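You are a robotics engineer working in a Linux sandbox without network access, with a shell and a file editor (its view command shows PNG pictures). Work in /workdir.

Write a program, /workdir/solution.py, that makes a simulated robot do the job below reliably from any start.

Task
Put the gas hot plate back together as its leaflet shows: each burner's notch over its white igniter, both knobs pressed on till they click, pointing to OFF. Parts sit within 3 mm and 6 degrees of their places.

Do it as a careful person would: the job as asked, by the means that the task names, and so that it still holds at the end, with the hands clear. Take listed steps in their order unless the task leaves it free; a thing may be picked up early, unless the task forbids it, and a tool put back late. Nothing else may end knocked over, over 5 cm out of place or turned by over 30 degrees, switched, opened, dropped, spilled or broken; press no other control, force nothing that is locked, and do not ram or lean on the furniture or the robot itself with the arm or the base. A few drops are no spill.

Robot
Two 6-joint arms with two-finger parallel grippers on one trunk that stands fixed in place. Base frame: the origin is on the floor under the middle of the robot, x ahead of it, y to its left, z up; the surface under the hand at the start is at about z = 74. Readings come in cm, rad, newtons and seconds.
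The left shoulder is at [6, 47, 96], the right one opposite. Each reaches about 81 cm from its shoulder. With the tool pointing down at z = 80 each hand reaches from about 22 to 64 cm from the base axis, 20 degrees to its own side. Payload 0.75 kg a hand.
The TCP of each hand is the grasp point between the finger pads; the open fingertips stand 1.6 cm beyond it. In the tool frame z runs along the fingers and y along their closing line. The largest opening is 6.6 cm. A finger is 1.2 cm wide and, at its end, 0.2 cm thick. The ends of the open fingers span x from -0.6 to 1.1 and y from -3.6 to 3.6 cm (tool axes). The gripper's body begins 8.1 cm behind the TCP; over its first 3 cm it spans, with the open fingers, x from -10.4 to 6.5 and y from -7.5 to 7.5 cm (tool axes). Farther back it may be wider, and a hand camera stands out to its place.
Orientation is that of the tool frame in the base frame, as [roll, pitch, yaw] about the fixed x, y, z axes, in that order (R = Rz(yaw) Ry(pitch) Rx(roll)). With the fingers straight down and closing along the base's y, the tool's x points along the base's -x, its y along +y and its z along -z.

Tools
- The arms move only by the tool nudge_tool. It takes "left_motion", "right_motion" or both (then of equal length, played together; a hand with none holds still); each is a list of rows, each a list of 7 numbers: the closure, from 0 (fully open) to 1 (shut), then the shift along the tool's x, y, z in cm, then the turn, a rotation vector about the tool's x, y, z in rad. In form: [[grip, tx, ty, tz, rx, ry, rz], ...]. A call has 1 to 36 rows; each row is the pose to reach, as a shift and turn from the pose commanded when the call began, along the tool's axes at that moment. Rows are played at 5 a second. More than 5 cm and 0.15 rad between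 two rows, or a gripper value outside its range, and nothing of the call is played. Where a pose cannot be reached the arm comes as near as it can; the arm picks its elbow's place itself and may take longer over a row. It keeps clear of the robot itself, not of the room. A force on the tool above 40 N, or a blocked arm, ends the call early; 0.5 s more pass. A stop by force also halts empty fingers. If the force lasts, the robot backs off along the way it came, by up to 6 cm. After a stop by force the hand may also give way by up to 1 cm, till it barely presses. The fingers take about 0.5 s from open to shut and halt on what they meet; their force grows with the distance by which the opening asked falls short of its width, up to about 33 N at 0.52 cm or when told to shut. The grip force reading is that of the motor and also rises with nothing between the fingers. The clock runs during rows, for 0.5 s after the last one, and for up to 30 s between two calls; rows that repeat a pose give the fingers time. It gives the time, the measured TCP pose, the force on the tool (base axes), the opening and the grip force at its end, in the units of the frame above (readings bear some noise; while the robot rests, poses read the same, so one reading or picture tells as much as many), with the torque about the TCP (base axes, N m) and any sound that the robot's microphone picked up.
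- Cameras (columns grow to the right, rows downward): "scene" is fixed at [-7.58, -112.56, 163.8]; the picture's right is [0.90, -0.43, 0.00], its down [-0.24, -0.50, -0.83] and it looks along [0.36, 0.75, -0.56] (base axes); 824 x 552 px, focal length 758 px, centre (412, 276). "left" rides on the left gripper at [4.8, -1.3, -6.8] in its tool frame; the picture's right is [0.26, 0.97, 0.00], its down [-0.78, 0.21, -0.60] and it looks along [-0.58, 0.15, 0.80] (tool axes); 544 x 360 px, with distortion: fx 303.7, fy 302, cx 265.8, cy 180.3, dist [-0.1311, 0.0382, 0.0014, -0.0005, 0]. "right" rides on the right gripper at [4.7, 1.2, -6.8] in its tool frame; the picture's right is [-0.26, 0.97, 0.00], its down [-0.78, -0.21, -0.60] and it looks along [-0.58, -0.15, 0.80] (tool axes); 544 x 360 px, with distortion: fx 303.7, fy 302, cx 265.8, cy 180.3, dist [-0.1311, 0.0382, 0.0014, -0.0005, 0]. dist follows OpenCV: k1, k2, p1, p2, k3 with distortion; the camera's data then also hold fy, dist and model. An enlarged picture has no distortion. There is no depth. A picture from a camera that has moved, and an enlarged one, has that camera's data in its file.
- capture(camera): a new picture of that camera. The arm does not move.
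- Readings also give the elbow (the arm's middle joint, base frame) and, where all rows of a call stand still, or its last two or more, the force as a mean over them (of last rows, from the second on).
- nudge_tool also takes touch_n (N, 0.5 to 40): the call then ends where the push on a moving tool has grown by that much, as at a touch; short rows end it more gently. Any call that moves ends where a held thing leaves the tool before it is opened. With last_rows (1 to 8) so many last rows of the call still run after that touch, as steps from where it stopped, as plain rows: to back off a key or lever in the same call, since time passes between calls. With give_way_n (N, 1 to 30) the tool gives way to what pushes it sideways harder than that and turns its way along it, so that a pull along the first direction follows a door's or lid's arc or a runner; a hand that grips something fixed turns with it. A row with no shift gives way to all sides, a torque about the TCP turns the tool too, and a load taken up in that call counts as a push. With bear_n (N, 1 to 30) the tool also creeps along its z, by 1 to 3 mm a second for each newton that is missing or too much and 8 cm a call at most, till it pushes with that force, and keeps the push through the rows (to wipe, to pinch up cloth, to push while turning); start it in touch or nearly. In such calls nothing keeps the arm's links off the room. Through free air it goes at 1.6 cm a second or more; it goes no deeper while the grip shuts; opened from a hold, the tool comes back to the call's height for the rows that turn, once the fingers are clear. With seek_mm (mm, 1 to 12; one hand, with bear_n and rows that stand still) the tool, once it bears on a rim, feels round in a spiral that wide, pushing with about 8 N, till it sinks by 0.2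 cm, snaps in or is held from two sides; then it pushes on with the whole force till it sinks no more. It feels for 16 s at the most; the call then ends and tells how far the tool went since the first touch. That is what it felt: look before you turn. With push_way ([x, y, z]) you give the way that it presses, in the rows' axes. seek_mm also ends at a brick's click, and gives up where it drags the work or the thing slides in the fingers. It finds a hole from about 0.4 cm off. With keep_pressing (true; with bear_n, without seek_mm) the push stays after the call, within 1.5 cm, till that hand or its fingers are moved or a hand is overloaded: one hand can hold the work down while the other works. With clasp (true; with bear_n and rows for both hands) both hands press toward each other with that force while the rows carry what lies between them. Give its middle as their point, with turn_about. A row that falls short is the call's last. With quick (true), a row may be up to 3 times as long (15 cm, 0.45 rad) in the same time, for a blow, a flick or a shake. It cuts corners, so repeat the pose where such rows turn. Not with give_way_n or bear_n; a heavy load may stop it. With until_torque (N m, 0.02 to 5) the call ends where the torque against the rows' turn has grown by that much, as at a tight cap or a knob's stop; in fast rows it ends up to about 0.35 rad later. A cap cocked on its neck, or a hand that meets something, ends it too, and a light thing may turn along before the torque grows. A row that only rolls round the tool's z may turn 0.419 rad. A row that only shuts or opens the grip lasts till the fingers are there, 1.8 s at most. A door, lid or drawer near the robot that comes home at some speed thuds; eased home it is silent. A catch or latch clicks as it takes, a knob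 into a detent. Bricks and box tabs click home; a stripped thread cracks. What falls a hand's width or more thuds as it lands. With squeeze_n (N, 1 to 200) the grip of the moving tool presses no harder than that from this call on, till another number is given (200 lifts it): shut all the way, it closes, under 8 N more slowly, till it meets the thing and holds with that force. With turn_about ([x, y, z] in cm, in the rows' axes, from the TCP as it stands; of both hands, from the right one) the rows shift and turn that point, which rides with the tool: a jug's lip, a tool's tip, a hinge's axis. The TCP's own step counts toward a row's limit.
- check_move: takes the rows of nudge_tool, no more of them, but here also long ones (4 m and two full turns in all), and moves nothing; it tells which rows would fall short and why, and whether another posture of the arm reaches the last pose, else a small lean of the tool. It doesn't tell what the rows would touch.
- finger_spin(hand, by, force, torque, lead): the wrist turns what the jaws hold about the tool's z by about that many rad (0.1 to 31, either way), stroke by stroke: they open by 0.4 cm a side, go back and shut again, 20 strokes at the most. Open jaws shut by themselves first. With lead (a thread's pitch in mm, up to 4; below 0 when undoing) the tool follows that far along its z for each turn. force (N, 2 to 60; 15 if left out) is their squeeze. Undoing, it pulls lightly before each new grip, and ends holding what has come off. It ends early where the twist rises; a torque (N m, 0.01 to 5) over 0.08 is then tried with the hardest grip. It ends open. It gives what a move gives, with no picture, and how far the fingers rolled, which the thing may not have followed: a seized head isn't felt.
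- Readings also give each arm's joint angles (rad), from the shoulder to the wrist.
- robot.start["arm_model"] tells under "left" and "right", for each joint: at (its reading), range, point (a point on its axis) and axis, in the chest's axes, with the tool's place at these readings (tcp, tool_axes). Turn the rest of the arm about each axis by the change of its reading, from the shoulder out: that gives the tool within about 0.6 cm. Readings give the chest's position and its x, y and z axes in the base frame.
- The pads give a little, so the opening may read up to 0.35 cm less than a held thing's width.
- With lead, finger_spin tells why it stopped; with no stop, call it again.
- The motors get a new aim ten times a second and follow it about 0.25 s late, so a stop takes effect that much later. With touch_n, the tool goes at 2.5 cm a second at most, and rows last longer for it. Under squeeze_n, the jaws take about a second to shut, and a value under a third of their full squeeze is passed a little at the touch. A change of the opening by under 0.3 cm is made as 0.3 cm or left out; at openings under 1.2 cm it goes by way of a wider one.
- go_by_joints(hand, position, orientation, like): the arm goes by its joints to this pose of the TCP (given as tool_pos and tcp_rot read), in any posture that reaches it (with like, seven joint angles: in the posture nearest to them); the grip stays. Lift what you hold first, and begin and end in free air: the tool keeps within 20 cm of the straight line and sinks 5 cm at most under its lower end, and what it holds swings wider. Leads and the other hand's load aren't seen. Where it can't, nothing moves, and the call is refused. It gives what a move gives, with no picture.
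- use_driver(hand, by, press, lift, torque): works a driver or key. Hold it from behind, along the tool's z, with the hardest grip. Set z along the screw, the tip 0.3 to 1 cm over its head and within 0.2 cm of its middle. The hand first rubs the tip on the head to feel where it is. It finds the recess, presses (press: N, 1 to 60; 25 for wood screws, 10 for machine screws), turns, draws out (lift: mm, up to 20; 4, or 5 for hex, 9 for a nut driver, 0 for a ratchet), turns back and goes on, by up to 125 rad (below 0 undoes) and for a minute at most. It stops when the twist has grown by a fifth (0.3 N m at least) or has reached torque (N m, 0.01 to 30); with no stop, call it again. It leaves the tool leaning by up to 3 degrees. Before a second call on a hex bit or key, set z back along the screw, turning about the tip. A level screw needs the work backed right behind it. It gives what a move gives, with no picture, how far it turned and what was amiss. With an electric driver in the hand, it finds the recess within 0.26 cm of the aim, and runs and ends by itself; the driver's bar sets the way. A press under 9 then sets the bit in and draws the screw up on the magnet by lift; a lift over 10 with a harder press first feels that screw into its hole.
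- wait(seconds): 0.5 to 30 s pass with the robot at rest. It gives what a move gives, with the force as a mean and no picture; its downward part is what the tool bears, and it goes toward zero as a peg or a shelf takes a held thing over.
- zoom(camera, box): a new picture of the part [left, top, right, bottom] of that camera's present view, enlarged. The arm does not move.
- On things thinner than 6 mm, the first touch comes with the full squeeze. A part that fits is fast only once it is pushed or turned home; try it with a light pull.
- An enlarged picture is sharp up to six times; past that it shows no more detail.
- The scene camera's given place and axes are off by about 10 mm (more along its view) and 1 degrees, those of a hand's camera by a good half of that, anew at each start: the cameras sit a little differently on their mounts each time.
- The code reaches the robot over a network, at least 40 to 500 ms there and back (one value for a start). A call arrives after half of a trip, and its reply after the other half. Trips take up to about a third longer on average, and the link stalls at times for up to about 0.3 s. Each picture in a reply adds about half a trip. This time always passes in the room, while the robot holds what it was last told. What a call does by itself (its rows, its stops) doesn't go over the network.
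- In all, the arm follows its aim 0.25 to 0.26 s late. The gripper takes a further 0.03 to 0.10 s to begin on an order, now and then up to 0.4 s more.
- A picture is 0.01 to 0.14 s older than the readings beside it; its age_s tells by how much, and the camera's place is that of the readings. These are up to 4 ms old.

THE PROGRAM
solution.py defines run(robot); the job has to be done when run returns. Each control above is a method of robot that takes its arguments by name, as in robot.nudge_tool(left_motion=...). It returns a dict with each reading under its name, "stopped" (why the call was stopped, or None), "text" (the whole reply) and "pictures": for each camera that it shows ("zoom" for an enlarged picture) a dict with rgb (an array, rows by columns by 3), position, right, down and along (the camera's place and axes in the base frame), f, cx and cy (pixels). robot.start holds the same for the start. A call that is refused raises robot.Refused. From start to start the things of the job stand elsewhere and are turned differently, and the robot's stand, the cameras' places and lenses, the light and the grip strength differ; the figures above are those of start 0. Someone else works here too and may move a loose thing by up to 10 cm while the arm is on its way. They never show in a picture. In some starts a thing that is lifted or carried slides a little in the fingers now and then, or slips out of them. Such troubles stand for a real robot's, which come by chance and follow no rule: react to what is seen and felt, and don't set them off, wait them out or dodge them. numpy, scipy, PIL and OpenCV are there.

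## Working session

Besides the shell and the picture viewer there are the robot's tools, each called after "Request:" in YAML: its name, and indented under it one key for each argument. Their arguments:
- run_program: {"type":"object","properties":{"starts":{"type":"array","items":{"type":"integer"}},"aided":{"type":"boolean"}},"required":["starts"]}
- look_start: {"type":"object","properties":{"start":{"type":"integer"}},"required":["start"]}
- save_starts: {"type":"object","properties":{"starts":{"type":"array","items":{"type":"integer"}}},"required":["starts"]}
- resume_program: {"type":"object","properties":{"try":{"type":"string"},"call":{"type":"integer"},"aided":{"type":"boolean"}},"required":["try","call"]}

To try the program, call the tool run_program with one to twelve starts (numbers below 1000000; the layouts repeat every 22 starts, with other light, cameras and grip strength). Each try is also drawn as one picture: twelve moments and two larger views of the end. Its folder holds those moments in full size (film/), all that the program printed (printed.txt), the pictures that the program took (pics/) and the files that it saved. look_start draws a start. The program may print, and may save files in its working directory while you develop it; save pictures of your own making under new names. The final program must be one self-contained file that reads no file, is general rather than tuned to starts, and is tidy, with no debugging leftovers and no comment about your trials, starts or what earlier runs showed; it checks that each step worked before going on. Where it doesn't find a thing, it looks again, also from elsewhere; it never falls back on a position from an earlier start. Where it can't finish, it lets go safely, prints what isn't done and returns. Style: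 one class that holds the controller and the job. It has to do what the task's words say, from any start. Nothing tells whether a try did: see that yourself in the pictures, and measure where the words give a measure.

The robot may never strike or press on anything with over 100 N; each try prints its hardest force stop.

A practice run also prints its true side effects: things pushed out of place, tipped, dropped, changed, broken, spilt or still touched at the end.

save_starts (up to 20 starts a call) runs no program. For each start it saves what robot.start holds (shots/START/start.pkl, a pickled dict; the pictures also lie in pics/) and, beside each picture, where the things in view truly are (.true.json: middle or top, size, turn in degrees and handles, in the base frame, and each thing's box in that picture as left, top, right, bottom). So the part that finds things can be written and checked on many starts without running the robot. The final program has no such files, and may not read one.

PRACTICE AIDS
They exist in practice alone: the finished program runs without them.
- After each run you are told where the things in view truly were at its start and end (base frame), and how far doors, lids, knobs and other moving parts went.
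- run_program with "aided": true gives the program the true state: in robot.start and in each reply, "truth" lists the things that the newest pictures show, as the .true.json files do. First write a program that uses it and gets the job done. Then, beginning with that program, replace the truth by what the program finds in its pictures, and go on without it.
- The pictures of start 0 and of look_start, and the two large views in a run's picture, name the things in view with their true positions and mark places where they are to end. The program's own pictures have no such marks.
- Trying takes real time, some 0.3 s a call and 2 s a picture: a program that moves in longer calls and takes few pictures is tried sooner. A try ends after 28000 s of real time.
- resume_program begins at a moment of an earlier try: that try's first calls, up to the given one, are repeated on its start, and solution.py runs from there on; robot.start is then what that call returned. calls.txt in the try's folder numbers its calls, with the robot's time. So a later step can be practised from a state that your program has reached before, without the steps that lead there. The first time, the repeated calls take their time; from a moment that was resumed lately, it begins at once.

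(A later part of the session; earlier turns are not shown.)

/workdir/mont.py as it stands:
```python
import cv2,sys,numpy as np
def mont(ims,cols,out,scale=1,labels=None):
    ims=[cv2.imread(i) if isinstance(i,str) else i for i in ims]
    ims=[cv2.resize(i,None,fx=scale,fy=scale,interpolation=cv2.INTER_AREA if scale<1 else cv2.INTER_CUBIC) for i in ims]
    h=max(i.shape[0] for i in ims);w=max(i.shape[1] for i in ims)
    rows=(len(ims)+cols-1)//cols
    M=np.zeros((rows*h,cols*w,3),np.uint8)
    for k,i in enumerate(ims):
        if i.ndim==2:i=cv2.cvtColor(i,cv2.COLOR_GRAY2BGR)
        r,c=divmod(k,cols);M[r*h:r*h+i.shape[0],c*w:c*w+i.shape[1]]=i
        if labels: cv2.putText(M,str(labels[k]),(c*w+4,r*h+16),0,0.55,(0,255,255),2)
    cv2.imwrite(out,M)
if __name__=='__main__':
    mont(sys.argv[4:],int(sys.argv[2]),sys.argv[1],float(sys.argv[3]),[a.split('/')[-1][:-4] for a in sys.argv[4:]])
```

```bash
cd /workdir; cat > summ.py <<'E'
import json,glob,pickle,sys
ab={'gas hot plate':'HP','drip pan':'pan','large burner':'LB','small burner':'SB','large burner cap':'LC','small burner cap':'SC','burner grate':'gr','burner knob':'kn','hot plate board':'bd'}
for s in list(range(24)):
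    T={}
    for f in glob.glob(f'shots/{s}/pics/*.true.json'):
        for t in json.load(open(f))['things']:
            T[(t['name'],tuple(t['centre']))]=t
    o=[]
    for k in sorted(T):
        t=T[k]
        o.append(f"{ab.get(t['name'],t['name'])}({t['centre'][0]:.0f},{t['centre'][1]:.0f}"+(f",y{t['yaw']:.0f}" if t['name'] in('gas hot plate',) else '')+(f",T{t['tilt']}" if t['tilt'] else '')+")")
    d=pickle.load(open(f'shots/{s}/start.pkl','rb'))
    print(s,' '.join(o),'z',[t['foot_top_z'][0] for t in T.values() if t['name']=='gas hot plate'], d['chest position'])
E
python summ.py
cat > solution.py <<'E'
import cv2, numpy as np
def run(robot):
    for n,b in enumerate([[0,130,330,480],[0,300,165,410],[100,230,265,340],[160,200,325,310],[0,380,165,490],[100,330,265,440],[170,260,335,370],[340,170,580,360],[380,230,480,300],[450,190,550,260],[490,250,610,340],[490,340,580,410],[260,320,420,440],[360,380,490,470]]):
        r=robot.zoom(camera='scene',box=b)
        p=r['pictures']['zoom']
        print({k:(v if k!='rgb' else v.shape) for k,v in p.items()})
    print(r['text'])
    print([a for a in dir(robot)])
E
```

```text
0 gr(58,-38) gr(62,25,T5) kn(31,-7,T29) kn(37,-8) pan(41,-43) pan(45,28) HP(56,-5,y-89) bd(50,-5) LB(34,14) LC(35,5) SB(36,-28) SC(35,-14) z [75.2] [0.0, -0.02, 96.01]
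1 gr(63,-47) gr(64,26) kn(40,-12) kn(47,-9) pan(42,-47) pan(47,25) HP(62,-11,y-91) bd(56,-11) LB(38,8,T24) LC(44,-0) SB(57,-35) SC(44,-22) z [75.2] [-0.0, 0.0, 96.0]
2 gr(53,-38,T5) gr(56,44,T5) kn(28,-8,T31) kn(30,-1) pan(34,-31) pan(36,37) HP(53,3,y-90) bd(47,3) LB(35,22) LC(34,9) SB(35,-16) SC(35,-8) z [75.2] [-0.01, 0.0, 96.0]
3 gr(66,32) gr(67,-29,T5) kn(36,-5,T35) kn(43,-5) pan(44,35) pan(46,-35) HP(61,-1,y-90) bd(55,-1) LB(38,18) LC(43,9) SB(40,-22) SC(40,-12) z [75.2] [-0.01, -0.02, 96.02]
4 gr(51,31) gr(56,-36) kn(27,2,T27) kn(28,-4,T35) pan(34,30) pan(38,-39) HP(53,-6,y-89) bd(47,-6) LB(34,13) LC(34,4) SB(32,-28) SC(29,-17) z [75.2] [0.01, -0.0, 96.01]
5 gr(55,35) gr(56,-39,T5) kn(33,4) kn(34,-4) pan(32,37) pan(33,-34) HP(53,1,y-89) bd(46,1) LB(34,19) LC(34,11) SB(32,-18) SC(31,-10) z [75.2] [0.01, -0.0, 96.0]
6 gr(66,-37) gr(68,30) kn(38,0,T28) kn(39,-9) pan(45,-35) pan(47,37) HP(63,-4,y-91) bd(57,-4) LB(52,21) LC(42,18) SB(39,-24) SC(44,-15) z [75.2] [-0.02, 0.0, 96.01]
7 gr(52,40,T5) gr(57,-34) kn(27,10,T32) kn(31,-4) pan(36,36) pan(40,-31) HP(53,-2,y88) bd(46,1) LB(34,20) LC(34,11) SB(34,-18) SC(34,-10) z [75.2] [0.01, 0.01, 96.0]
8 gr(56,24) gr(57,-47,T5) kn(33,-13) kn(44,19) pan(35,-44) pan(38,31) HP(54,-7,y-90) bd(47,-7) LB(33,12) LC(36,3) SB(42,-34) SC(31,-27) z [75.2] [-0.0, -0.01, 95.99]
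9 gr(54,-36) gr(54,35,T5) kn(27,17,T30) kn(27,-5,T30) pan(33,36) pan(38,-42) HP(52,-5,y-90) bd(46,-5) LB(59,21) LC(29,6) SB(34,-5) SC(28,-26,T39) soap dispenser leaflet(77,-2) z [75.2] [-0.0, 0.0, 96.0]
10 gr(62,40) gr(62,-37,T5) kn(32,-17,T28) kn(36,4) pan(36,-32) pan(36,41) HP(57,3,y-90) bd(50,3) LB(46,29) LC(36,11) SB(57,-22) SC(34,-4) z [75.2] [-0.01, 0.0, 96.01]
11 gr(58,29) gr(63,-34,T5) kn(31,3,T32) kn(32,-6,T32) pan(37,33) pan(41,-45) HP(56,-5,y-89) bd(50,-5) LB(35,13) LC(38,5) SB(37,-26) SC(41,-15) z [75.2] [-0.02, -0.0, 96.02]
12 gr(54,28) gr(57,-37) kn(32,-9) kn(49,15) pan(33,-44) pan(33,32) HP(53,-8,y-89) bd(46,-8) LB(34,13) LC(32,0) SB(30,-28) SC(35,-20) z [75.2] [-0.01, 0.01, 96.01]
13 gr(60,27,T5) gr(61,-48) kn(33,-19,T27) kn(43,-30) pan(39,-50) pan(42,23) HP(58,-12,y-88) bd(52,-12) LB(39,6) LC(36,-4) SB(37,-31) SC(40,-18) z [75.2] [-0.0, -0.01, 96.01]
14 gr(60,-48) gr(60,23) kn(36,-12) kn(44,-42) pan(39,26) pan(40,-54) HP(58,-14,y-91) bd(51,-14) LB(35,7) LC(40,-4) SB(37,-37) SC(41,-23) z [75.2] [0.02, 0.01, 95.99]
15 gr(53,-43,T5) gr(60,38,T5) kn(31,3,T30) kn(41,-1) pan(35,-42) pan(37,29) HP(56,-3,y-91) bd(50,-3) LB(38,15) LC(38,7) SB(42,-31) SC(33,-11) z [75.2] [0.0, -0.01, 95.99]
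16 gr(61,28) gr(61,-44,T4) kn(36,-16) kn(37,-2) pan(36,-44) pan(38,32) HP(56,-4,y-89) bd(50,-4) LB(38,14) LC(38,5) SB(56,-30) SC(38,-23) z [75.2] [0.0, 0.0, 95.99]
17 gr(58,-22) gr(59,49,T5) kn(31,13,T29) kn(33,4) pan(40,47) pan(42,-24) HP(56,9,y-91) bd(50,9) LB(36,29) LC(40,20) SB(33,-10) SC(38,-3) z [75.2] [-0.01, 0.01, 96.0]
18 gr(58,31) gr(58,-46) kn(50,18) kn(53,-32) pan(37,-38) pan(40,30) HP(56,-7,y-91) bd(50,-7) LB(34,11) LC(38,3) SB(33,-26) SC(39,-18) z [75.2] [0.01, -0.01, 96.0]
19 gr(51,44) gr(56,-32,T5) kn(27,0,T31) kn(52,31) pan(32,41) pan(37,-29) HP(52,8,y-90) bd(46,8) LB(35,28) LC(34,14) SB(28,-11) SC(34,1) z [75.2] [0.01, -0.0, 95.99]
20 gr(59,20) gr(59,-52) kn(35,-8) kn(55,-34) pan(38,-46) pan(44,21) HP(57,-11,y-90) bd(51,-11) LB(38,8) LC(39,-1) SB(33,-29,T30) SC(40,-18) z [75.2] [0.0, 0.02, 96.0]
21 gr(59,-24) gr(60,35) kn(36,8) kn(48,-18) pan(41,-30) pan(45,44) HP(58,6,y-92) bd(52,6) LB(35,31) LC(34,15) SB(39,-13) SC(38,-5) z [75.2] [0.02, -0.0, 96.0]
22 gr(58,-38) gr(62,25,T5) kn(31,-7,T29) kn(37,-8) pan(41,-43) pan(45,28) HP(56,-5,y-89) bd(50,-5) LB(34,14) LC(35,5) SB(36,-28) SC(35,-14) z [75.2] [-0.0, 0.0, 96.0]
23 gr(63,-47) gr(64,26) kn(40,-12) kn(47,-9) pan(42,-47) pan(47,25) HP(62,-11,y-91) bd(56,-11) LB(38,8,T24) LC(44,-0) SB(57,-35) SC(44,-22) z [75.2] [0.01, 0.01, 96.0]
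```

Request:
run_program:
  starts: [1]

```text
start 1: the program ran to its end; ended at 6 s after 14 calls; force stops 0; side effects: none; picture: runs/003_start1/film.png
truly, at the start (base frame, cm): gas hot plate middle [62.1, -10.8, 79.1], turned -91.0 degrees; drip pan middle [46.9, 24.7, 75.9], turned -75.0 degrees; large burner middle [38.0, 7.7, 76.0], turned -115.0 degrees; large burner cap middle [44.0, -0.5, 75.8], turned -91.0 degrees; burner grate middle [64.2, 26.1, 77.3], turned -104.0 degrees; drip pan middle [41.6, -47.0, 75.9], turned 148.0 degrees; small burner middle [56.8, -35.3, 76.2], turned -175.0 degrees; small burner cap middle [43.6, -21.9, 75.8], turned -91.0 degrees; burner grate middle [62.8, -46.6, 77.3], turned 1.0 degrees; burner knob middle [47.1, -8.9, 76.5], turned 100.0 degrees; burner knob middle [40.0, -12.5, 76.5], turned -88.0 degrees; hot plate board middle [55.8, -10.7, 74.6], turned -91.0 degrees
truly, at the end (base frame, cm): gas hot plate middle [62.1, -10.8, 79.1], turned -91.0 degrees; drip pan middle [46.9, 24.7, 75.9], turned -75.0 degrees; large burner middle [38.0, 7.7, 76.0], turned -115.0 degrees; large burner cap middle [44.0, -0.5, 75.8], turned -91.0 degrees; burner grate middle [64.2, 26.1, 77.3], turned -104.0 degrees; drip pan middle [41.6, -47.0, 75.9], turned 148.0 degrees; small burner middle [56.8, -35.3, 76.2], turned -175.0 degrees; small burner cap middle [43.6, -21.9, 75.8], turned -91.0 degrees; burner grate middle [62.8, -46.6, 77.3], turned 1.0 degrees; burner knob middle [47.1, -8.9, 76.5], turned 100.0 degrees; burner knob middle [40.0, -12.5, 76.5], turned -88.0 degrees; hot plate board middle [55.8, -10.7, 74.6], turned -91.0 degrees
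0.8261, -0.5635,  0.    ]), 'down': array([-0.395 ,  0.5791, -0.7132]), 'along': array([ 0.4018, -0.5892, -0.701 ]), 'f': 3326.2, 'cx': 1208.5, 'cy': 81.2, 'age_s': 0.026, 'rgb': (552, 824, 3)}
{'position': array([ 17.61,  72.11, 166.59]), 'right': array([-0.8261, -0.5635,  0.    ]), 'down': array([-0.395 ,  0.5791, -0.7132]), 'along': array([ 0.4018, -0.5892, -0.701 ]), 'f': 1935.1, 'cx': 272.5, 'cy': 308.0, 'age_s': 0.029, 'rgb': (552, 824, 3)}
{'position': array([ 17.61,  72.11, 166.59]), 'right': array([-0.8261, -0.5635,  0.    ]), 'down': array([-0.395 ,  0.5791, -0.7132]), 'along': array([ 0.4018, -0.5892, -0.701 ]), 'f': 5252.3, 'cx': 270.1, 'cy': 362.7, 'age_s': 0.028, 'rgb': (552, 824, 3)}
{'position': array([ 17.61,  72.11, 166.59]), 'right': array([-0.8261, -0.5635,  0.    ]), 'down': array([-0.395 ,  0.5791, -0.7132]), 'along': array([ 0.4018, -0.5892, -0.701 ]), 'f': 5252.3, 'cx': -281.9, 'cy': 678.2, 'age_s': 0.05, 'rgb': (552, 824, 3)}
{'position': array([ 17.61,  72.11, 166.59]), 'right': array([-0.8261, -0.5635,  0.    ]), 'down': array([-0.395 ,  0.5791, -0.7132]), 'along': array([ 0.4018, -0.5892, -0.701 ]), 'f': 4085.1, 'cx': -434.4, 'cy': 159.5, 'age_s': 0.039, 'rgb': (552, 824, 3)}
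{'position': array([ 17.61,  72.11, 166.59]), 'right': array([-0.8261, -0.5635,  0.    ]), 'down': array([-0.395 ,  0.5791, -0.7132]), 'along': array([ 0.4018, -0.5892, -0.701 ]), 'f': 5252.3, 'cx': -557.9, 'cy': -504.7, 'age_s': 0.019, 'rgb': (552, 824, 3)}
{'position': array([ 17.61,  72.11, 166.59]), 'right': array([-0.8261, -0.5635,  0.    ]), 'down': array([-0.395 ,  0.5791, -0.7132]), 'along': array([ 0.4018, -0.5892, -0.701 ]), 'f': 3063.8, 'cx': 743.2, 'cy': -202.4, 'age_s': 0.038, 'rgb': (552, 824, 3)}
{'position': array([ 17.61,  72.11, 166.59]), 'right': array([-0.8261, -0.5635,  0.    ]), 'down': array([-0.395 ,  0.5791, -0.7132]), 'along': array([ 0.4018, -0.5892, -0.701 ]), 'f': 4085.1, 'cx': 332.3, 'cy': -637.9, 'age_s': 0.02, 'rgb': (552, 824, 3)}
6.13 times; it has an f, cx and cy of its own
['Refused', '__class__', '__delattr__', '__dict__', '__dir__', '__doc__', '__eq__', '__firstlineno__', '__format__', '__ge__', '__getattr__', '__getattribute__', '__getstate__', '__gt__', '__hash__', '__init__', '__init_subclass__', '__le__', '__lt__', '__module__', '__ne__', '__new__', '__reduce__', '__reduce_ex__', '__repr__', '__setattr__', '__sizeof__', '__static_attributes__', '__str__', '__subclasshook__', '__weakref__', '_answer', '_n', 'start']
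```

```bash
cd /workdir; ls -R runs | head -60; python mont.py v/a.png 2 1 runs/003_start1/pics/00[1-7]_zoom.png; python mont.py v/b.png 2 1 runs/003_start1/pics/00[89]_zoom.png runs/003_start1/pics/01*_zoom.png
```

```text
runs:
003_start1

runs/003_start1:
calls.txt
film
film.png
pics
printed.txt
solution.py

runs/003_start1/film:
00_0s.png
01_0s.png
02_0s.png
03_5s.png
04_5s.png
05_5s.png
06_5s.png
07_5s.png
08_5s.png
09_6s.png
10_6s.png
11_6s.png

runs/003_start1/pics:
000_left.json
000_left.png
000_right.json
000_right.png
000_scene.json
000_scene.png
001_zoom.json
001_zoom.png
002_zoom.json
002_zoom.png
003_zoom.json
003_zoom.png
004_zoom.json
004_zoom.png
005_zoom.json
005_zoom.png
006_zoom.json
006_zoom.png
007_zoom.json
007_zoom.png
008_zoom.json
008_zoom.png
009_zoom.json
009_zoom.png
010_zoom.json
010_zoom.png
011_zoom.json
011_zoom.png
012_zoom.json
012_zoom.png
013_zoom.json
013_zoom.png
015_zoom.json
015_zoom.png
```

View /workdir/v/a.png

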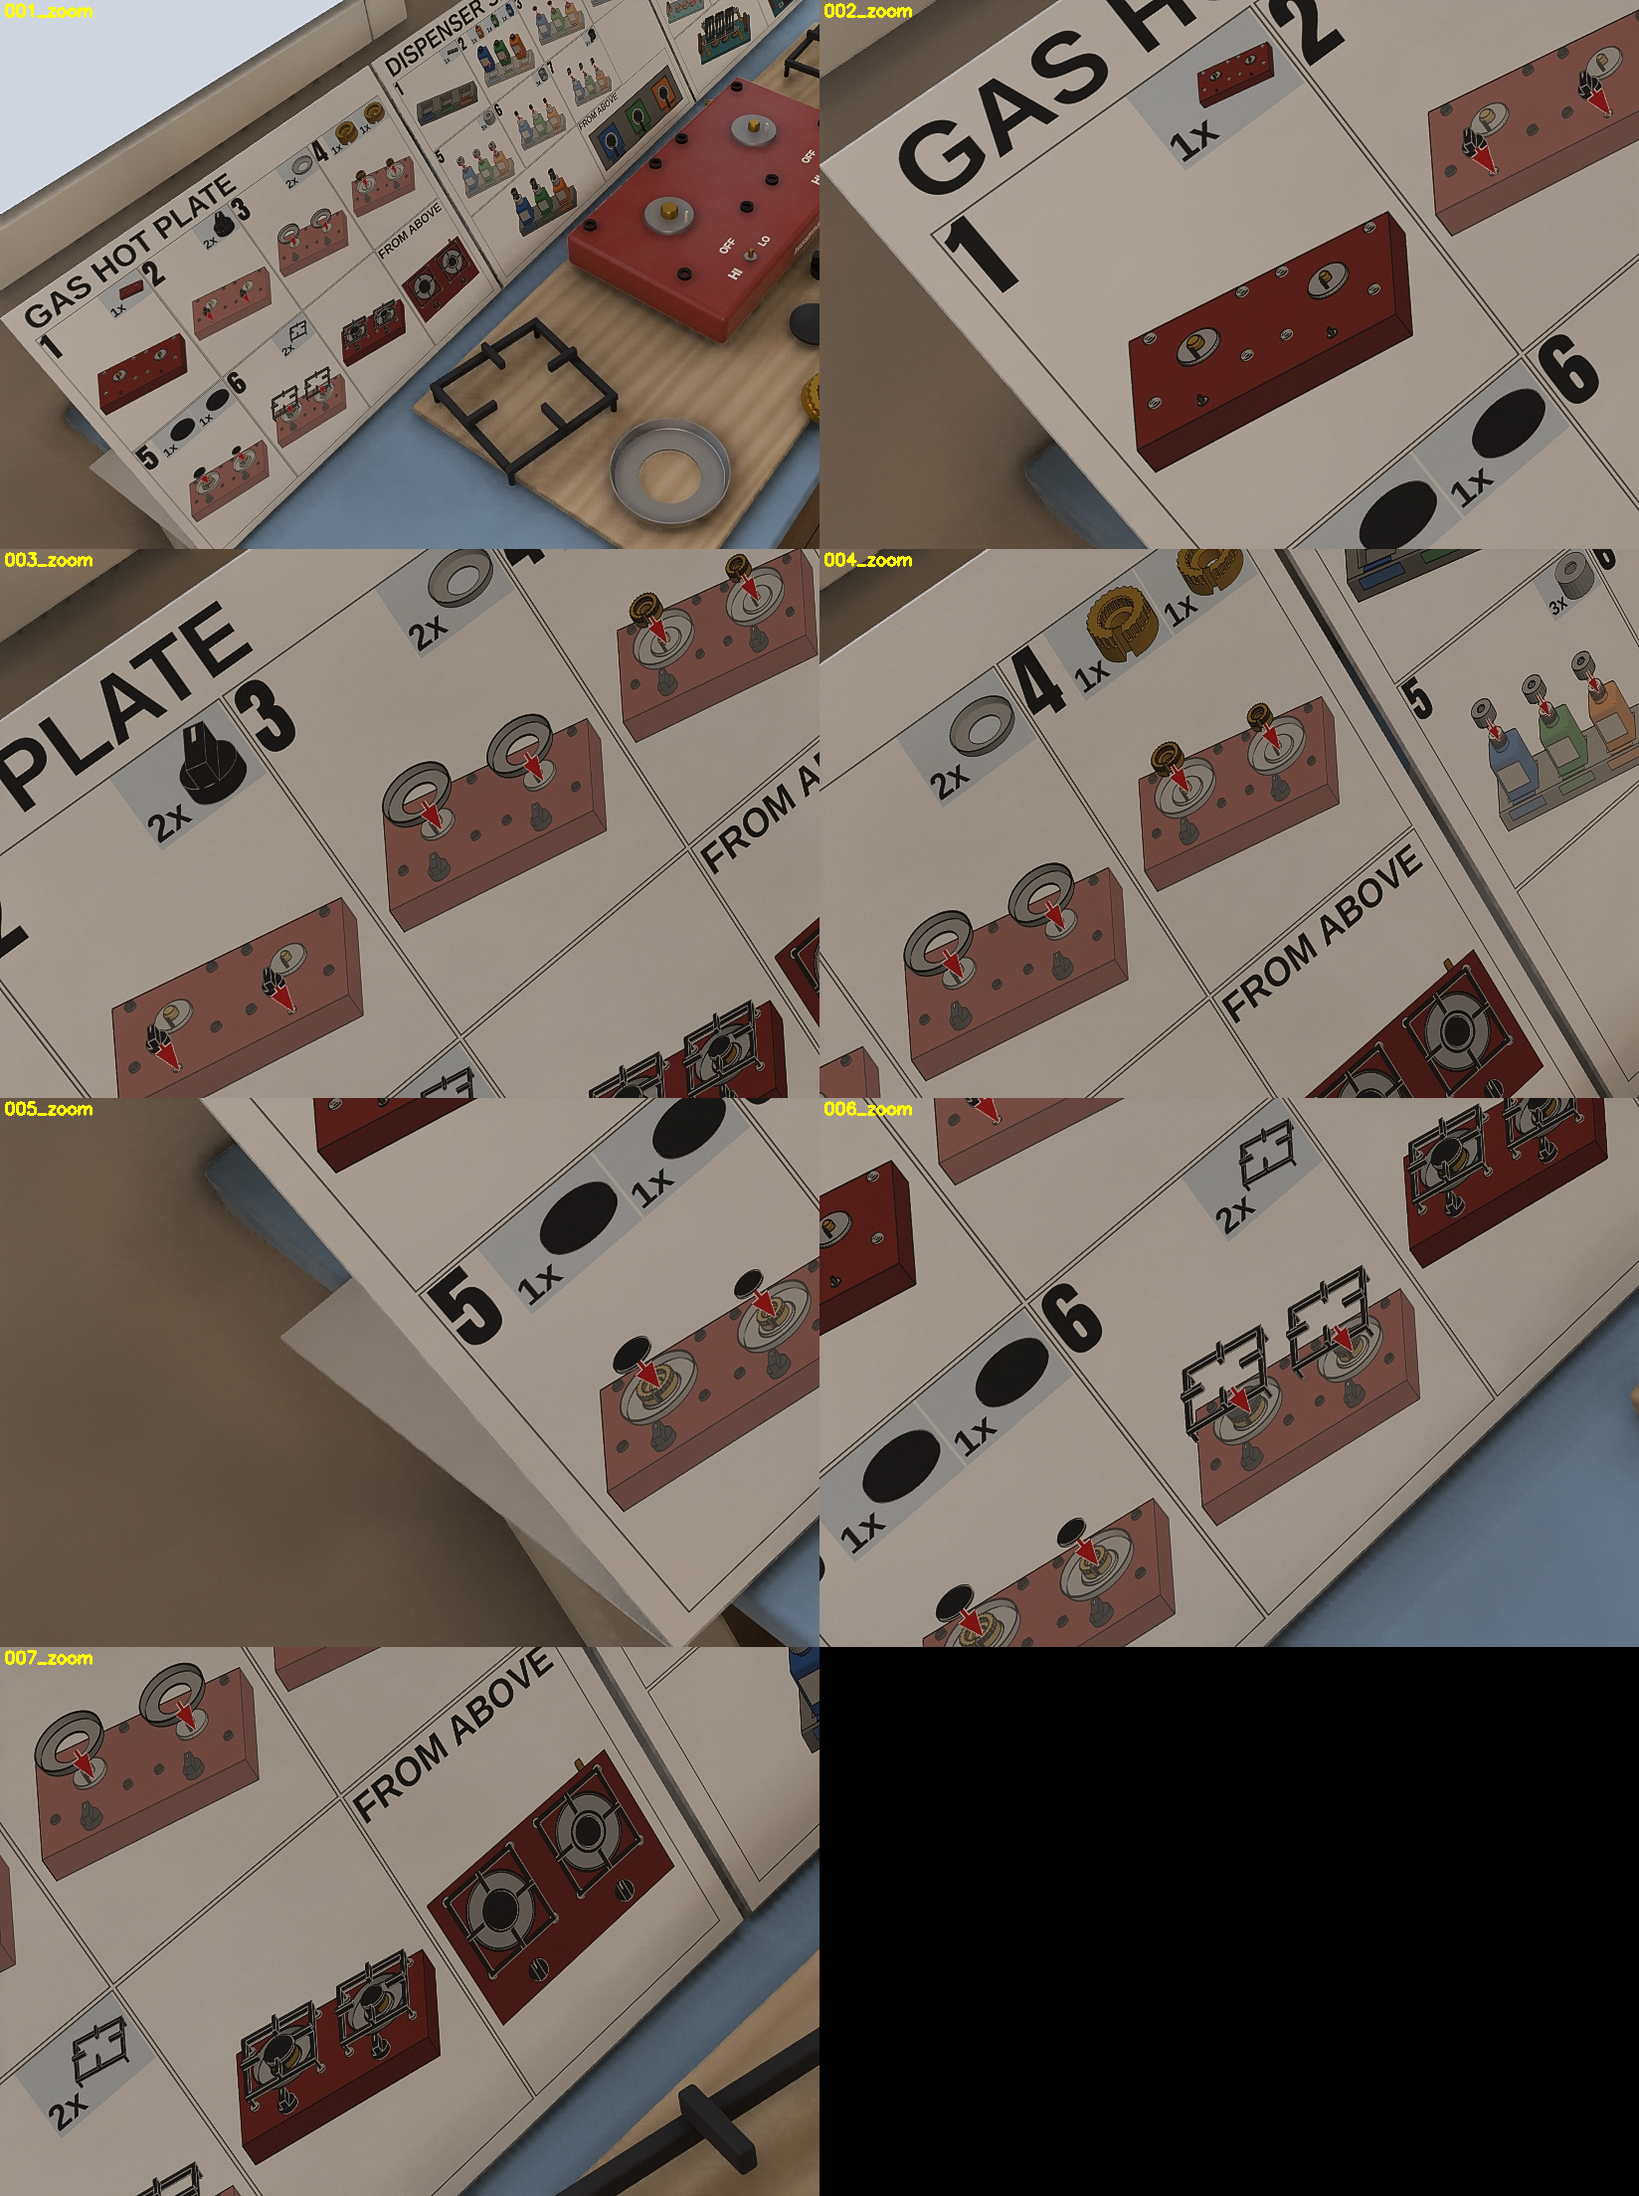

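View /workdir/v/b.png

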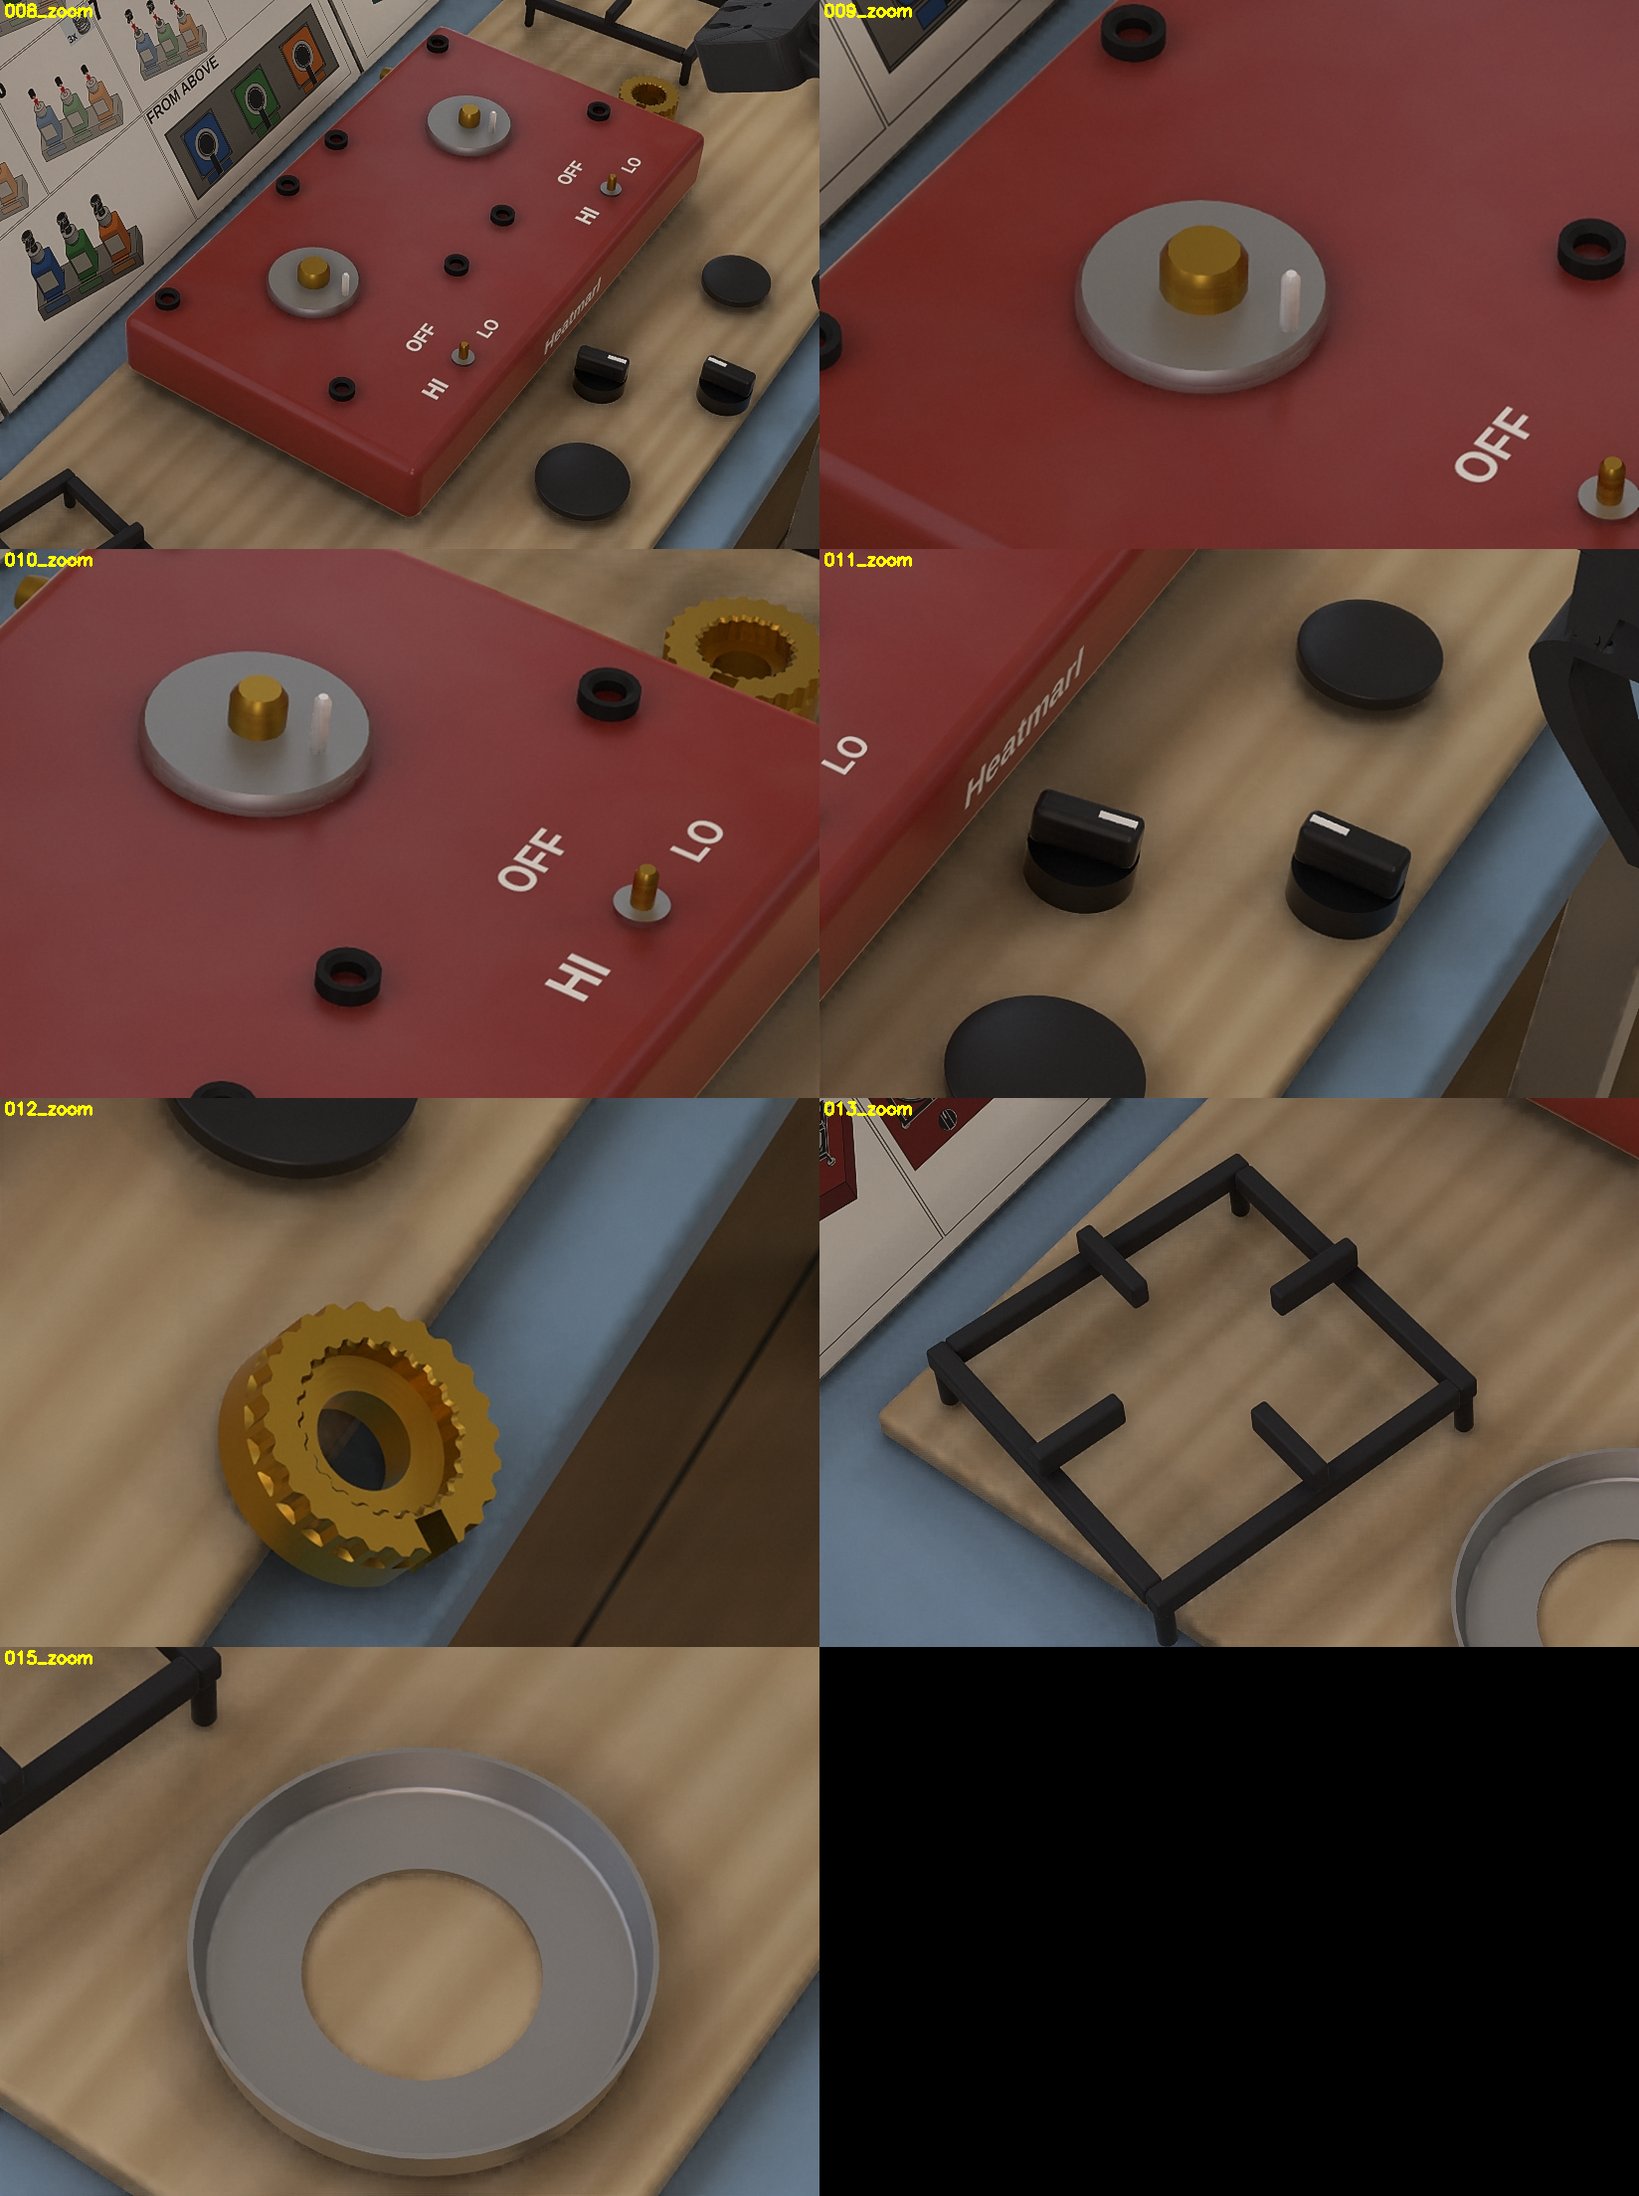

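```bash
cd /workdir; cat > solution.py <<'E'
import cv2, numpy as np, time
def run(robot):
    def show(tag,r,t):
        print(tag,'t',r['time'],r['left_tool_pos'],r['left_tcp_rot'],r['left_ft_force'],r['stopped'],list(r['pictures']),'real %.2f'%(time.time()-t))
    t=time.time()
    r=robot.nudge_tool(left_motion=[[0,-2,2,2,0,0,0],[0,-4,4,4,0,0,0],[0,-6,6,6,0,0,0],[0,-6,6,6,0,0,0]])
    print(r['text']); print(type(r),type(r['pictures']),r.keys())
    show('a',r,t)
    t=time.time();r=robot.wait(seconds=1);show('w',r,t)
    for ax in range(3):
        for sg in (1,-1):
            for k in range(6):
                row=[0]*7;row[1+ax]=0.1*sg
                t=time.time();r=robot.nudge_tool(left_motion=[row]);show('ax%d %d'%(ax,sg),r,t)
    print(robot.check_move(left_motion=[[0,-30,0,10,0,0,0],[0,-50,0,10,0,0,0]])['text'])
    try:
        r=robot.nudge_tool(left_motion=[[0,0,0,0,0,0,0]],pictures=False);print(list(r['pictures']))
    except Exception as e: print(repr(e))
    t=time.time();r=robot.capture(camera='left');print(r['text'],r.keys(),time.time()-t)
    t=time.time();r=robot.zoom(camera='left',box=[0,0,544,360]);print(r['text'],r.keys(),time.time()-t,{k:(v if k!='rgb' else v.shape) for k,v in r['pictures']['zoom'].items()})
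    t=time.time();r=robot.zoom(camera='left',box=[200,100,300,200]);print(r['text'],r.keys(),time.time()-t,{k:(v if k!='rgb' else v.shape) for k,v in r['pictures']['zoom'].items()})
E
```

```text
(no output)
```

Request:
run_program:
  starts: [0]

```text
start 0: the program ran to its end; ended at 31 s after 43 calls; force stops 0; side effects: none; picture: runs/004_start0/film.png
truly, at the start (base frame, cm): gas hot plate middle [56.4, -4.9, 79.1], turned -89.0 degrees; drip pan middle [45.3, 27.5, 75.9], turned 78.0 degrees; large burner middle [34.0, 13.7, 76.2], turned 78.0 degrees; large burner cap middle [34.8, 4.9, 75.8], turned 161.0 degrees; burner grate middle [62.5, 24.9, 76.7], turned 180.0 degrees; drip pan middle [40.7, -43.3, 75.9], turned 106.0 degrees; small burner middle [36.3, -28.5, 76.2], turned -135.0 degrees; small burner cap middle [34.7, -14.4, 75.8], turned 96.0 degrees; burner grate middle [58.4, -38.5, 77.3], turned 89.0 degrees; burner knob middle [37.1, -7.9, 76.5], turned -175.0 degrees; burner knob middle [31.3, -6.6, 76.0], turned 134.0 degrees; hot plate board middle [50.1, -5.0, 74.6], turned -89.0 degrees
truly, at the end (base frame, cm): gas hot plate middle [56.4, -4.9, 79.1], turned -89.0 degrees; drip pan middle [45.3, 27.5, 75.9], turned 78.0 degrees; large burner middle [34.0, 13.7, 76.2], turned 78.0 degrees; large burner cap middle [34.8, 4.9, 75.8], turned 161.0 degrees; burner grate middle [62.5, 24.9, 76.7], turned 180.0 degrees; drip pan middle [40.7, -43.3, 75.9], turned 106.0 degrees; small burner middle [36.3, -28.5, 76.2], turned -135.0 degrees; small burner cap middle [34.7, -14.4, 75.8], turned 96.0 degrees; burner grate middle [58.4, -38.5, 77.3], turned 89.0 degrees; burner knob middle [37.1, -7.9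, 76.5], turned -175.0 degrees; burner knob middle [31.3, -6.6, 76.0], turned 134.0 degrees; hot plate board middle [50.1, -5.0, 74.6], turned -89.0 degrees
-3.141] [0.8, 0.1, -2.3] None [] real 0.20
ax1 -1 t 19.5 [34.29, 12.43, 97.75] [3.121, -0.024, 3.14] [-4.3, 5.1, -6.7] None [] real 0.23
ax1 -1 t 20.2 [34.36, 12.28, 97.95] [3.126, -0.021, 3.14] [-5.0, 7.0, -7.9] None [] real 0.22
ax1 -1 t 21.0 [34.31, 12.21, 97.97] [3.126, -0.019, 3.138] [-5.8, 7.3, -6.1] None [] real 0.24
ax2 1 t 21.7 [34.32, 12.2, 98.0] [3.127, -0.019, 3.138] [-5.3, 6.7, -6.2] None [] real 0.32
ax2 1 t 22.5 [34.25, 12.13, 98.01] [3.127, -0.019, 3.138] [1.7, -0.9, 0.0] None [] real 0.21
ax2 1 t 23.2 [34.27, 12.11, 98.02] [3.129, -0.018, 3.138] [0.7, 0.1, 0.5] None [] real 0.26
ax2 1 t 24.0 [34.34, 12.05, 98.01] [3.131, -0.016, 3.138] [5.1, -5.2, 3.0] None [] real 0.21
ax2 1 t 24.8 [34.33, 12.06, 97.93] [3.131, -0.014, 3.138] [8.5, -9.4, 3.9] None [] real 0.23
ax2 1 t 25.5 [34.32, 12.06, 97.92] [3.131, -0.014, 3.138] [8.2, -9.2, 4.0] None [] real 0.23
ax2 -1 t 26.3 [34.32, 12.07, 97.91] [3.131, -0.014, 3.138] [3.2, -2.6, 2.8] None [] real 0.21
ax2 -1 t 27.0 [34.32, 12.07, 97.91] [3.131, -0.014, 3.138] [0.8, -0.2, -0.8] None [] real 0.36
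ax2 -1 t 27.8 [34.32, 12.06, 97.92] [3.131, -0.014, 3.138] [-1.0, 1.4, -2.3] None [] real 0.21
ax2 -1 t 28.5 [34.3, 12.08, 97.93] [3.129, -0.016, 3.138] [-3.7, 4.3, -4.8] None [] real 0.20
ax2 -1 t 29.3 [34.26, 12.12, 97.96] [3.128, -0.016, 3.138] [-4.1, 4.6, -6.8] None [] real 0.20
ax2 -1 t 30.0 [34.23, 12.15, 97.99] [3.126, -0.017, 3.138] [-4.4, 5.6, -5.3] None [] real 0.21
left hand would fall short: row 1, 2 (row 1: the arm is stretched; short by 12.6 cm and 0.0 rad; no clear posture reaches the last pose from here)
[]
taken dict_keys(['stopped', 'text', 'taken', 'pictures']) 0.47058892250061035
0.88 times; it has an f, cx and cy of its own dict_keys(['stopped', 'text', '0.88 times; it has an f, cx and cy of its own', 'pictures']) 0.29001355171203613 {'position': array([ 29.47,  10.78, 104.91]), 'right': array([-0.2512,  0.9677,  0.0188]), 'down': array([0.7865, 0.1928, 0.5867]), 'along': array([ 0.5642,  0.1621, -0.8095]), 'f': 267.0, 'cx': 265.9, 'cy': 180.5, 'age_s': 0.034, 'rgb': (358, 544, 3)}
3.51 times; it has an f, cx and cy of its own dict_keys(['stopped', 'text', '3.51 times; it has an f, cx and cy of its own', 'pictures']) 0.2818624973297119 {'position': array([ 29.47,  10.78, 104.91]), 'right': array([-0.2512,  0.9678,  0.0188]), 'down': array([0.7865, 0.1928, 0.5867]), 'along': array([ 0.5642,  0.1621, -0.8095]), 'f': 1066.8, 'cx': 328.6, 'cy': 288.4, 'age_s': 0.023, 'rgb': (358, 544, 3)}
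```

```bash
cd /workdir; d=$(ls -d runs/* | tail -1); cat $d/printed.txt; ls $d/pics | wc -l; head -5 $d/calls.txt
```

```text
time: 1.4
left_tool_pos: [34.28, 12.04, 97.62]
left_tcp_rot: [3.119, -0.025, -3.141]
left_ft_force: [12.1, -16.4, 2.8]
left_torque: [0.4, 0.19, 0.01]
left_grip_width: 6.59
left_grasp_force: 0.0
left_joint angles: [0.888, 0.354, 0.0, 1.367, 0.005, 1.454, 0.887]
left_elbow: [16.09, 34.6, 122.09]
right_tool_pos: [31.68, -15.92, 107.54]
right_tcp_rot: [-3.131, -0.007, 3.142]
right_ft_force: [-0.8, -1.4, -1.5]
right_torque: [0.24, -0.07, 0.04]
right_grip_width: 6.59
right_grasp_force: 0.1
right_joint angles: [0.881, 0.162, 0.0, 1.312, -0.002, 1.681, 0.88]
right_elbow: [12.79, -38.7, 124.59]
left joints allow a turn about the tool's z of: [3.84, -2.094]
chest position: [0.0, -0.02, 96.01]
chest axes: [[1.0, 0.0, 0.0], [0.0, 1.0, 0.0], [0.0, 0.0, 1.0]]
<class 'dict'> <class 'dict'> dict_keys(['stopped', 'text', 'time', 'left_tool_pos', 'left_tcp_rot', 'left_ft_force', 'left_torque', 'left_grip_width', 'left_grasp_force', 'left_joint angles', 'left_elbow', 'right_tool_pos', 'right_tcp_rot', 'right_ft_force', 'right_torque', 'right_grip_width', 'right_grasp_force', 'right_joint angles', 'right_elbow', "left joints allow a turn about the tool's z of", 'chest position', 'chest axes', 'pictures'])
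a t 1.4 [34.28, 12.04, 97.62] [3.119, -0.025, -3.141] [12.1, -16.4, 2.8] None [] real 0.34
w t 2.9 [34.28, 12.06, 97.62] [3.119, -0.025, -3.141] [11.5, -14.1, 3.1] None [] real 0.30
ax0 1 t 3.7 [34.27, 12.06, 97.63] [3.119, -0.025, -3.141] [11.1, -14.1, 2.1] None [] real 0.19
ax0 1 t 4.4 [34.27, 12.07, 97.64] [3.119, -0.025, -3.141] [9.0, -9.4, 0.4] None [] real 0.20
ax0 1 t 5.2 [34.24, 12.04, 97.68] [3.12, -0.024, 3.14] [10.9, -12.4, 1.1] None [] real 0.20
ax0 1 t 5.9 [34.22, 12.04, 97.71] [3.12, -0.023, 3.14] [11.9, -13.8, 1.9] None [] real 0.34
ax0 1 t 6.7 [34.14, 11.98, 97.72] [3.12, -0.024, 3.138] [11.6, -14.5, 2.1] None [] real 0.19
ax0 1 t 7.4 [33.97, 11.98, 97.66] [3.119, -0.025, 3.138] [12.3, -14.0, 2.7] None [] real 0.20
ax0 -1 t 8.2 [33.95, 11.97, 97.66] [3.119, -0.025, 3.138] [8.5, -10.7, -0.1] None [] real 0.19
ax0 -1 t 8.9 [33.94, 11.98, 97.67] [3.119, -0.025, 3.138] [5.7, -9.1, -0.5] None [] real 0.19
ax0 -1 t 9.7 [33.97, 12.0, 97.69] [3.119, -0.025, 3.14] [1.2, -3.2, -4.5] None [] real 0.19
ax0 -1 t 10.4 [33.98, 12.0, 97.71] [3.121, -0.025, 3.14] [1.4, -3.1, -3.4] None [] real 0.19
ax0 -1 t 11.2 [34.06, 12.04, 97.74] [3.121, -0.025, -3.141] [-3.6, 2.0, -6.3] None [] real 0.32
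ax0 -1 t 11.9 [34.15, 12.1, 97.78] [3.122, -0.023, -3.141] [-4.3, 3.8, -6.7] None [] real 0.22
ax1 1 t 12.7 [34.24, 12.15, 97.79] [3.122, -0.023, -3.141] [2.6, -2.4, -3.3] None [] real 0.21
ax1 1 t 13.5 [34.29, 12.19, 97.8] [3.122, -0.023, -3.141] [8.0, -10.7, 1.7] None [] real 0.22
ax1 1 t 14.2 [34.32, 12.24, 97.83] [3.122, -0.023, -3.141] [8.4, -11.9, 1.2] None [] real 0.22
ax1 1 t 15.0 [34.32, 12.29, 97.79] [3.121, -0.023, -3.141] [10.7, -14.3, 3.6] None [] real 0.20
ax1 1 t 15.7 [34.3, 12.31, 97.75] [3.121, -0.025, -3.141] [10.9, -15.1, 2.9] None [] real 0.20
ax1 1 t 16.5 [34.31, 12.47, 97.69] [3.119, -0.026, 3.141] [11.6, -14.9, 3.1] None [] real 0.32
ax1 -1 t 17.2 [34.31, 12.48, 97.7] [3.119, -0.026, 3.141] [7.9, -8.9, 0.1] None [] real 0.20
ax1 -1 t 18.0 [34.31, 12.48, 97.71] [3.119, -0.024, -3.141] [0.0, 0.3, -3.8] None [] real 0.21
ax1 -1 t 18.7 [34.31, 12.46, 97.73] [3.121, -0.024, -3.141] [0.8, 0.1, -2.3] None [] real 0.20
ax1 -1 t 19.5 [34.29, 12.43, 97.75] [3.121, -0.024, 3.14] [-4.3, 5.1, -6.7] None [] real 0.23
ax1 -1 t 20.2 [34.36, 12.28, 97.95] [3.126, -0.021, 3.14] [-5.0, 7.0, -7.9] None [] real 0.22
ax1 -1 t 21.0 [34.31, 12.21, 97.97] [3.126, -0.019, 3.138] [-5.8, 7.3, -6.1] None [] real 0.24
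ax2 1 t 21.7 [34.32, 12.2, 98.0] [3.127, -0.019, 3.138] [-5.3, 6.7, -6.2] None [] real 0.32
ax2 1 t 22.5 [34.25, 12.13, 98.01] [3.127, -0.019, 3.138] [1.7, -0.9, 0.0] None [] real 0.21
ax2 1 t 23.2 [34.27, 12.11, 98.02] [3.129, -0.018, 3.138] [0.7, 0.1, 0.5] None [] real 0.26
ax2 1 t 24.0 [34.34, 12.05, 98.01] [3.131, -0.016, 3.138] [5.1, -5.2, 3.0] None [] real 0.21
ax2 1 t 24.8 [34.33, 12.06, 97.93] [3.131, -0.014, 3.138] [8.5, -9.4, 3.9] None [] real 0.23
ax2 1 t 25.5 [34.32, 12.06, 97.92] [3.131, -0.014, 3.138] [8.2, -9.2, 4.0] None [] real 0.23
ax2 -1 t 26.3 [34.32, 12.07, 97.91] [3.131, -0.014, 3.138] [3.2, -2.6, 2.8] None [] real 0.21
ax2 -1 t 27.0 [34.32, 12.07, 97.91] [3.131, -0.014, 3.138] [0.8, -0.2, -0.8] None [] real 0.36
ax2 -1 t 27.8 [34.32, 12.06, 97.92] [3.131, -0.014, 3.138] [-1.0, 1.4, -2.3] None [] real 0.21
ax2 -1 t 28.5 [34.3, 12.08, 97.93] [3.129, -0.016, 3.138] [-3.7, 4.3, -4.8] None [] real 0.20
ax2 -1 t 29.3 [34.26, 12.12, 97.96] [3.128, -0.016, 3.138] [-4.1, 4.6, -6.8] None [] real 0.20
ax2 -1 t 30.0 [34.23, 12.15, 97.99] [3.126, -0.017, 3.138] [-4.4, 5.6, -5.3] None [] real 0.21
left hand would fall short: row 1, 2 (row 1: the arm is stretched; short by 12.6 cm and 0.0 rad; no clear posture reaches the last pose from here)
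[]
taken dict_keys(['stopped', 'text', 'taken', 'pictures']) 0.47058892250061035
0.88 times; it has an f, cx and cy of its own dict_keys(['stopped', 'text', '0.88 times; it has an f, cx and cy of its own', 'pictures']) 0.29001355171203613 {'position': array([ 29.47,  10.78, 104.91]), 'right': array([-0.2512,  0.9677,  0.0188]), 'down': array([0.7865, 0.1928, 0.5867]), 'along': array([ 0.5642,  0.1621, -0.8095]), 'f': 267.0, 'cx': 265.9, 'cy': 180.5, 'age_s': 0.034, 'rgb': (358, 544, 3)}
3.51 times; it has an f, cx and cy of its own dict_keys(['stopped', 'text', '3.51 times; it has an f, cx and cy of its own', 'pictures']) 0.2818624973297119 {'position': array([ 29.47,  10.78, 104.91]), 'right': array([-0.2512,  0.9678,  0.0188]), 'down': array([0.7865, 0.1928, 0.5867]), 'along': array([ 0.5642,  0.1621, -0.8095]), 'f': 1066.8, 'cx': 328.6, 'cy': 288.4, 'age_s': 0.023, 'rgb': (358, 544, 3)}
12
1 1.4 s nudge_tool
2 2.9 s wait
3 3.7 s nudge_tool
4 4.4 s nudge_tool
5 5.2 s nudge_tool
```

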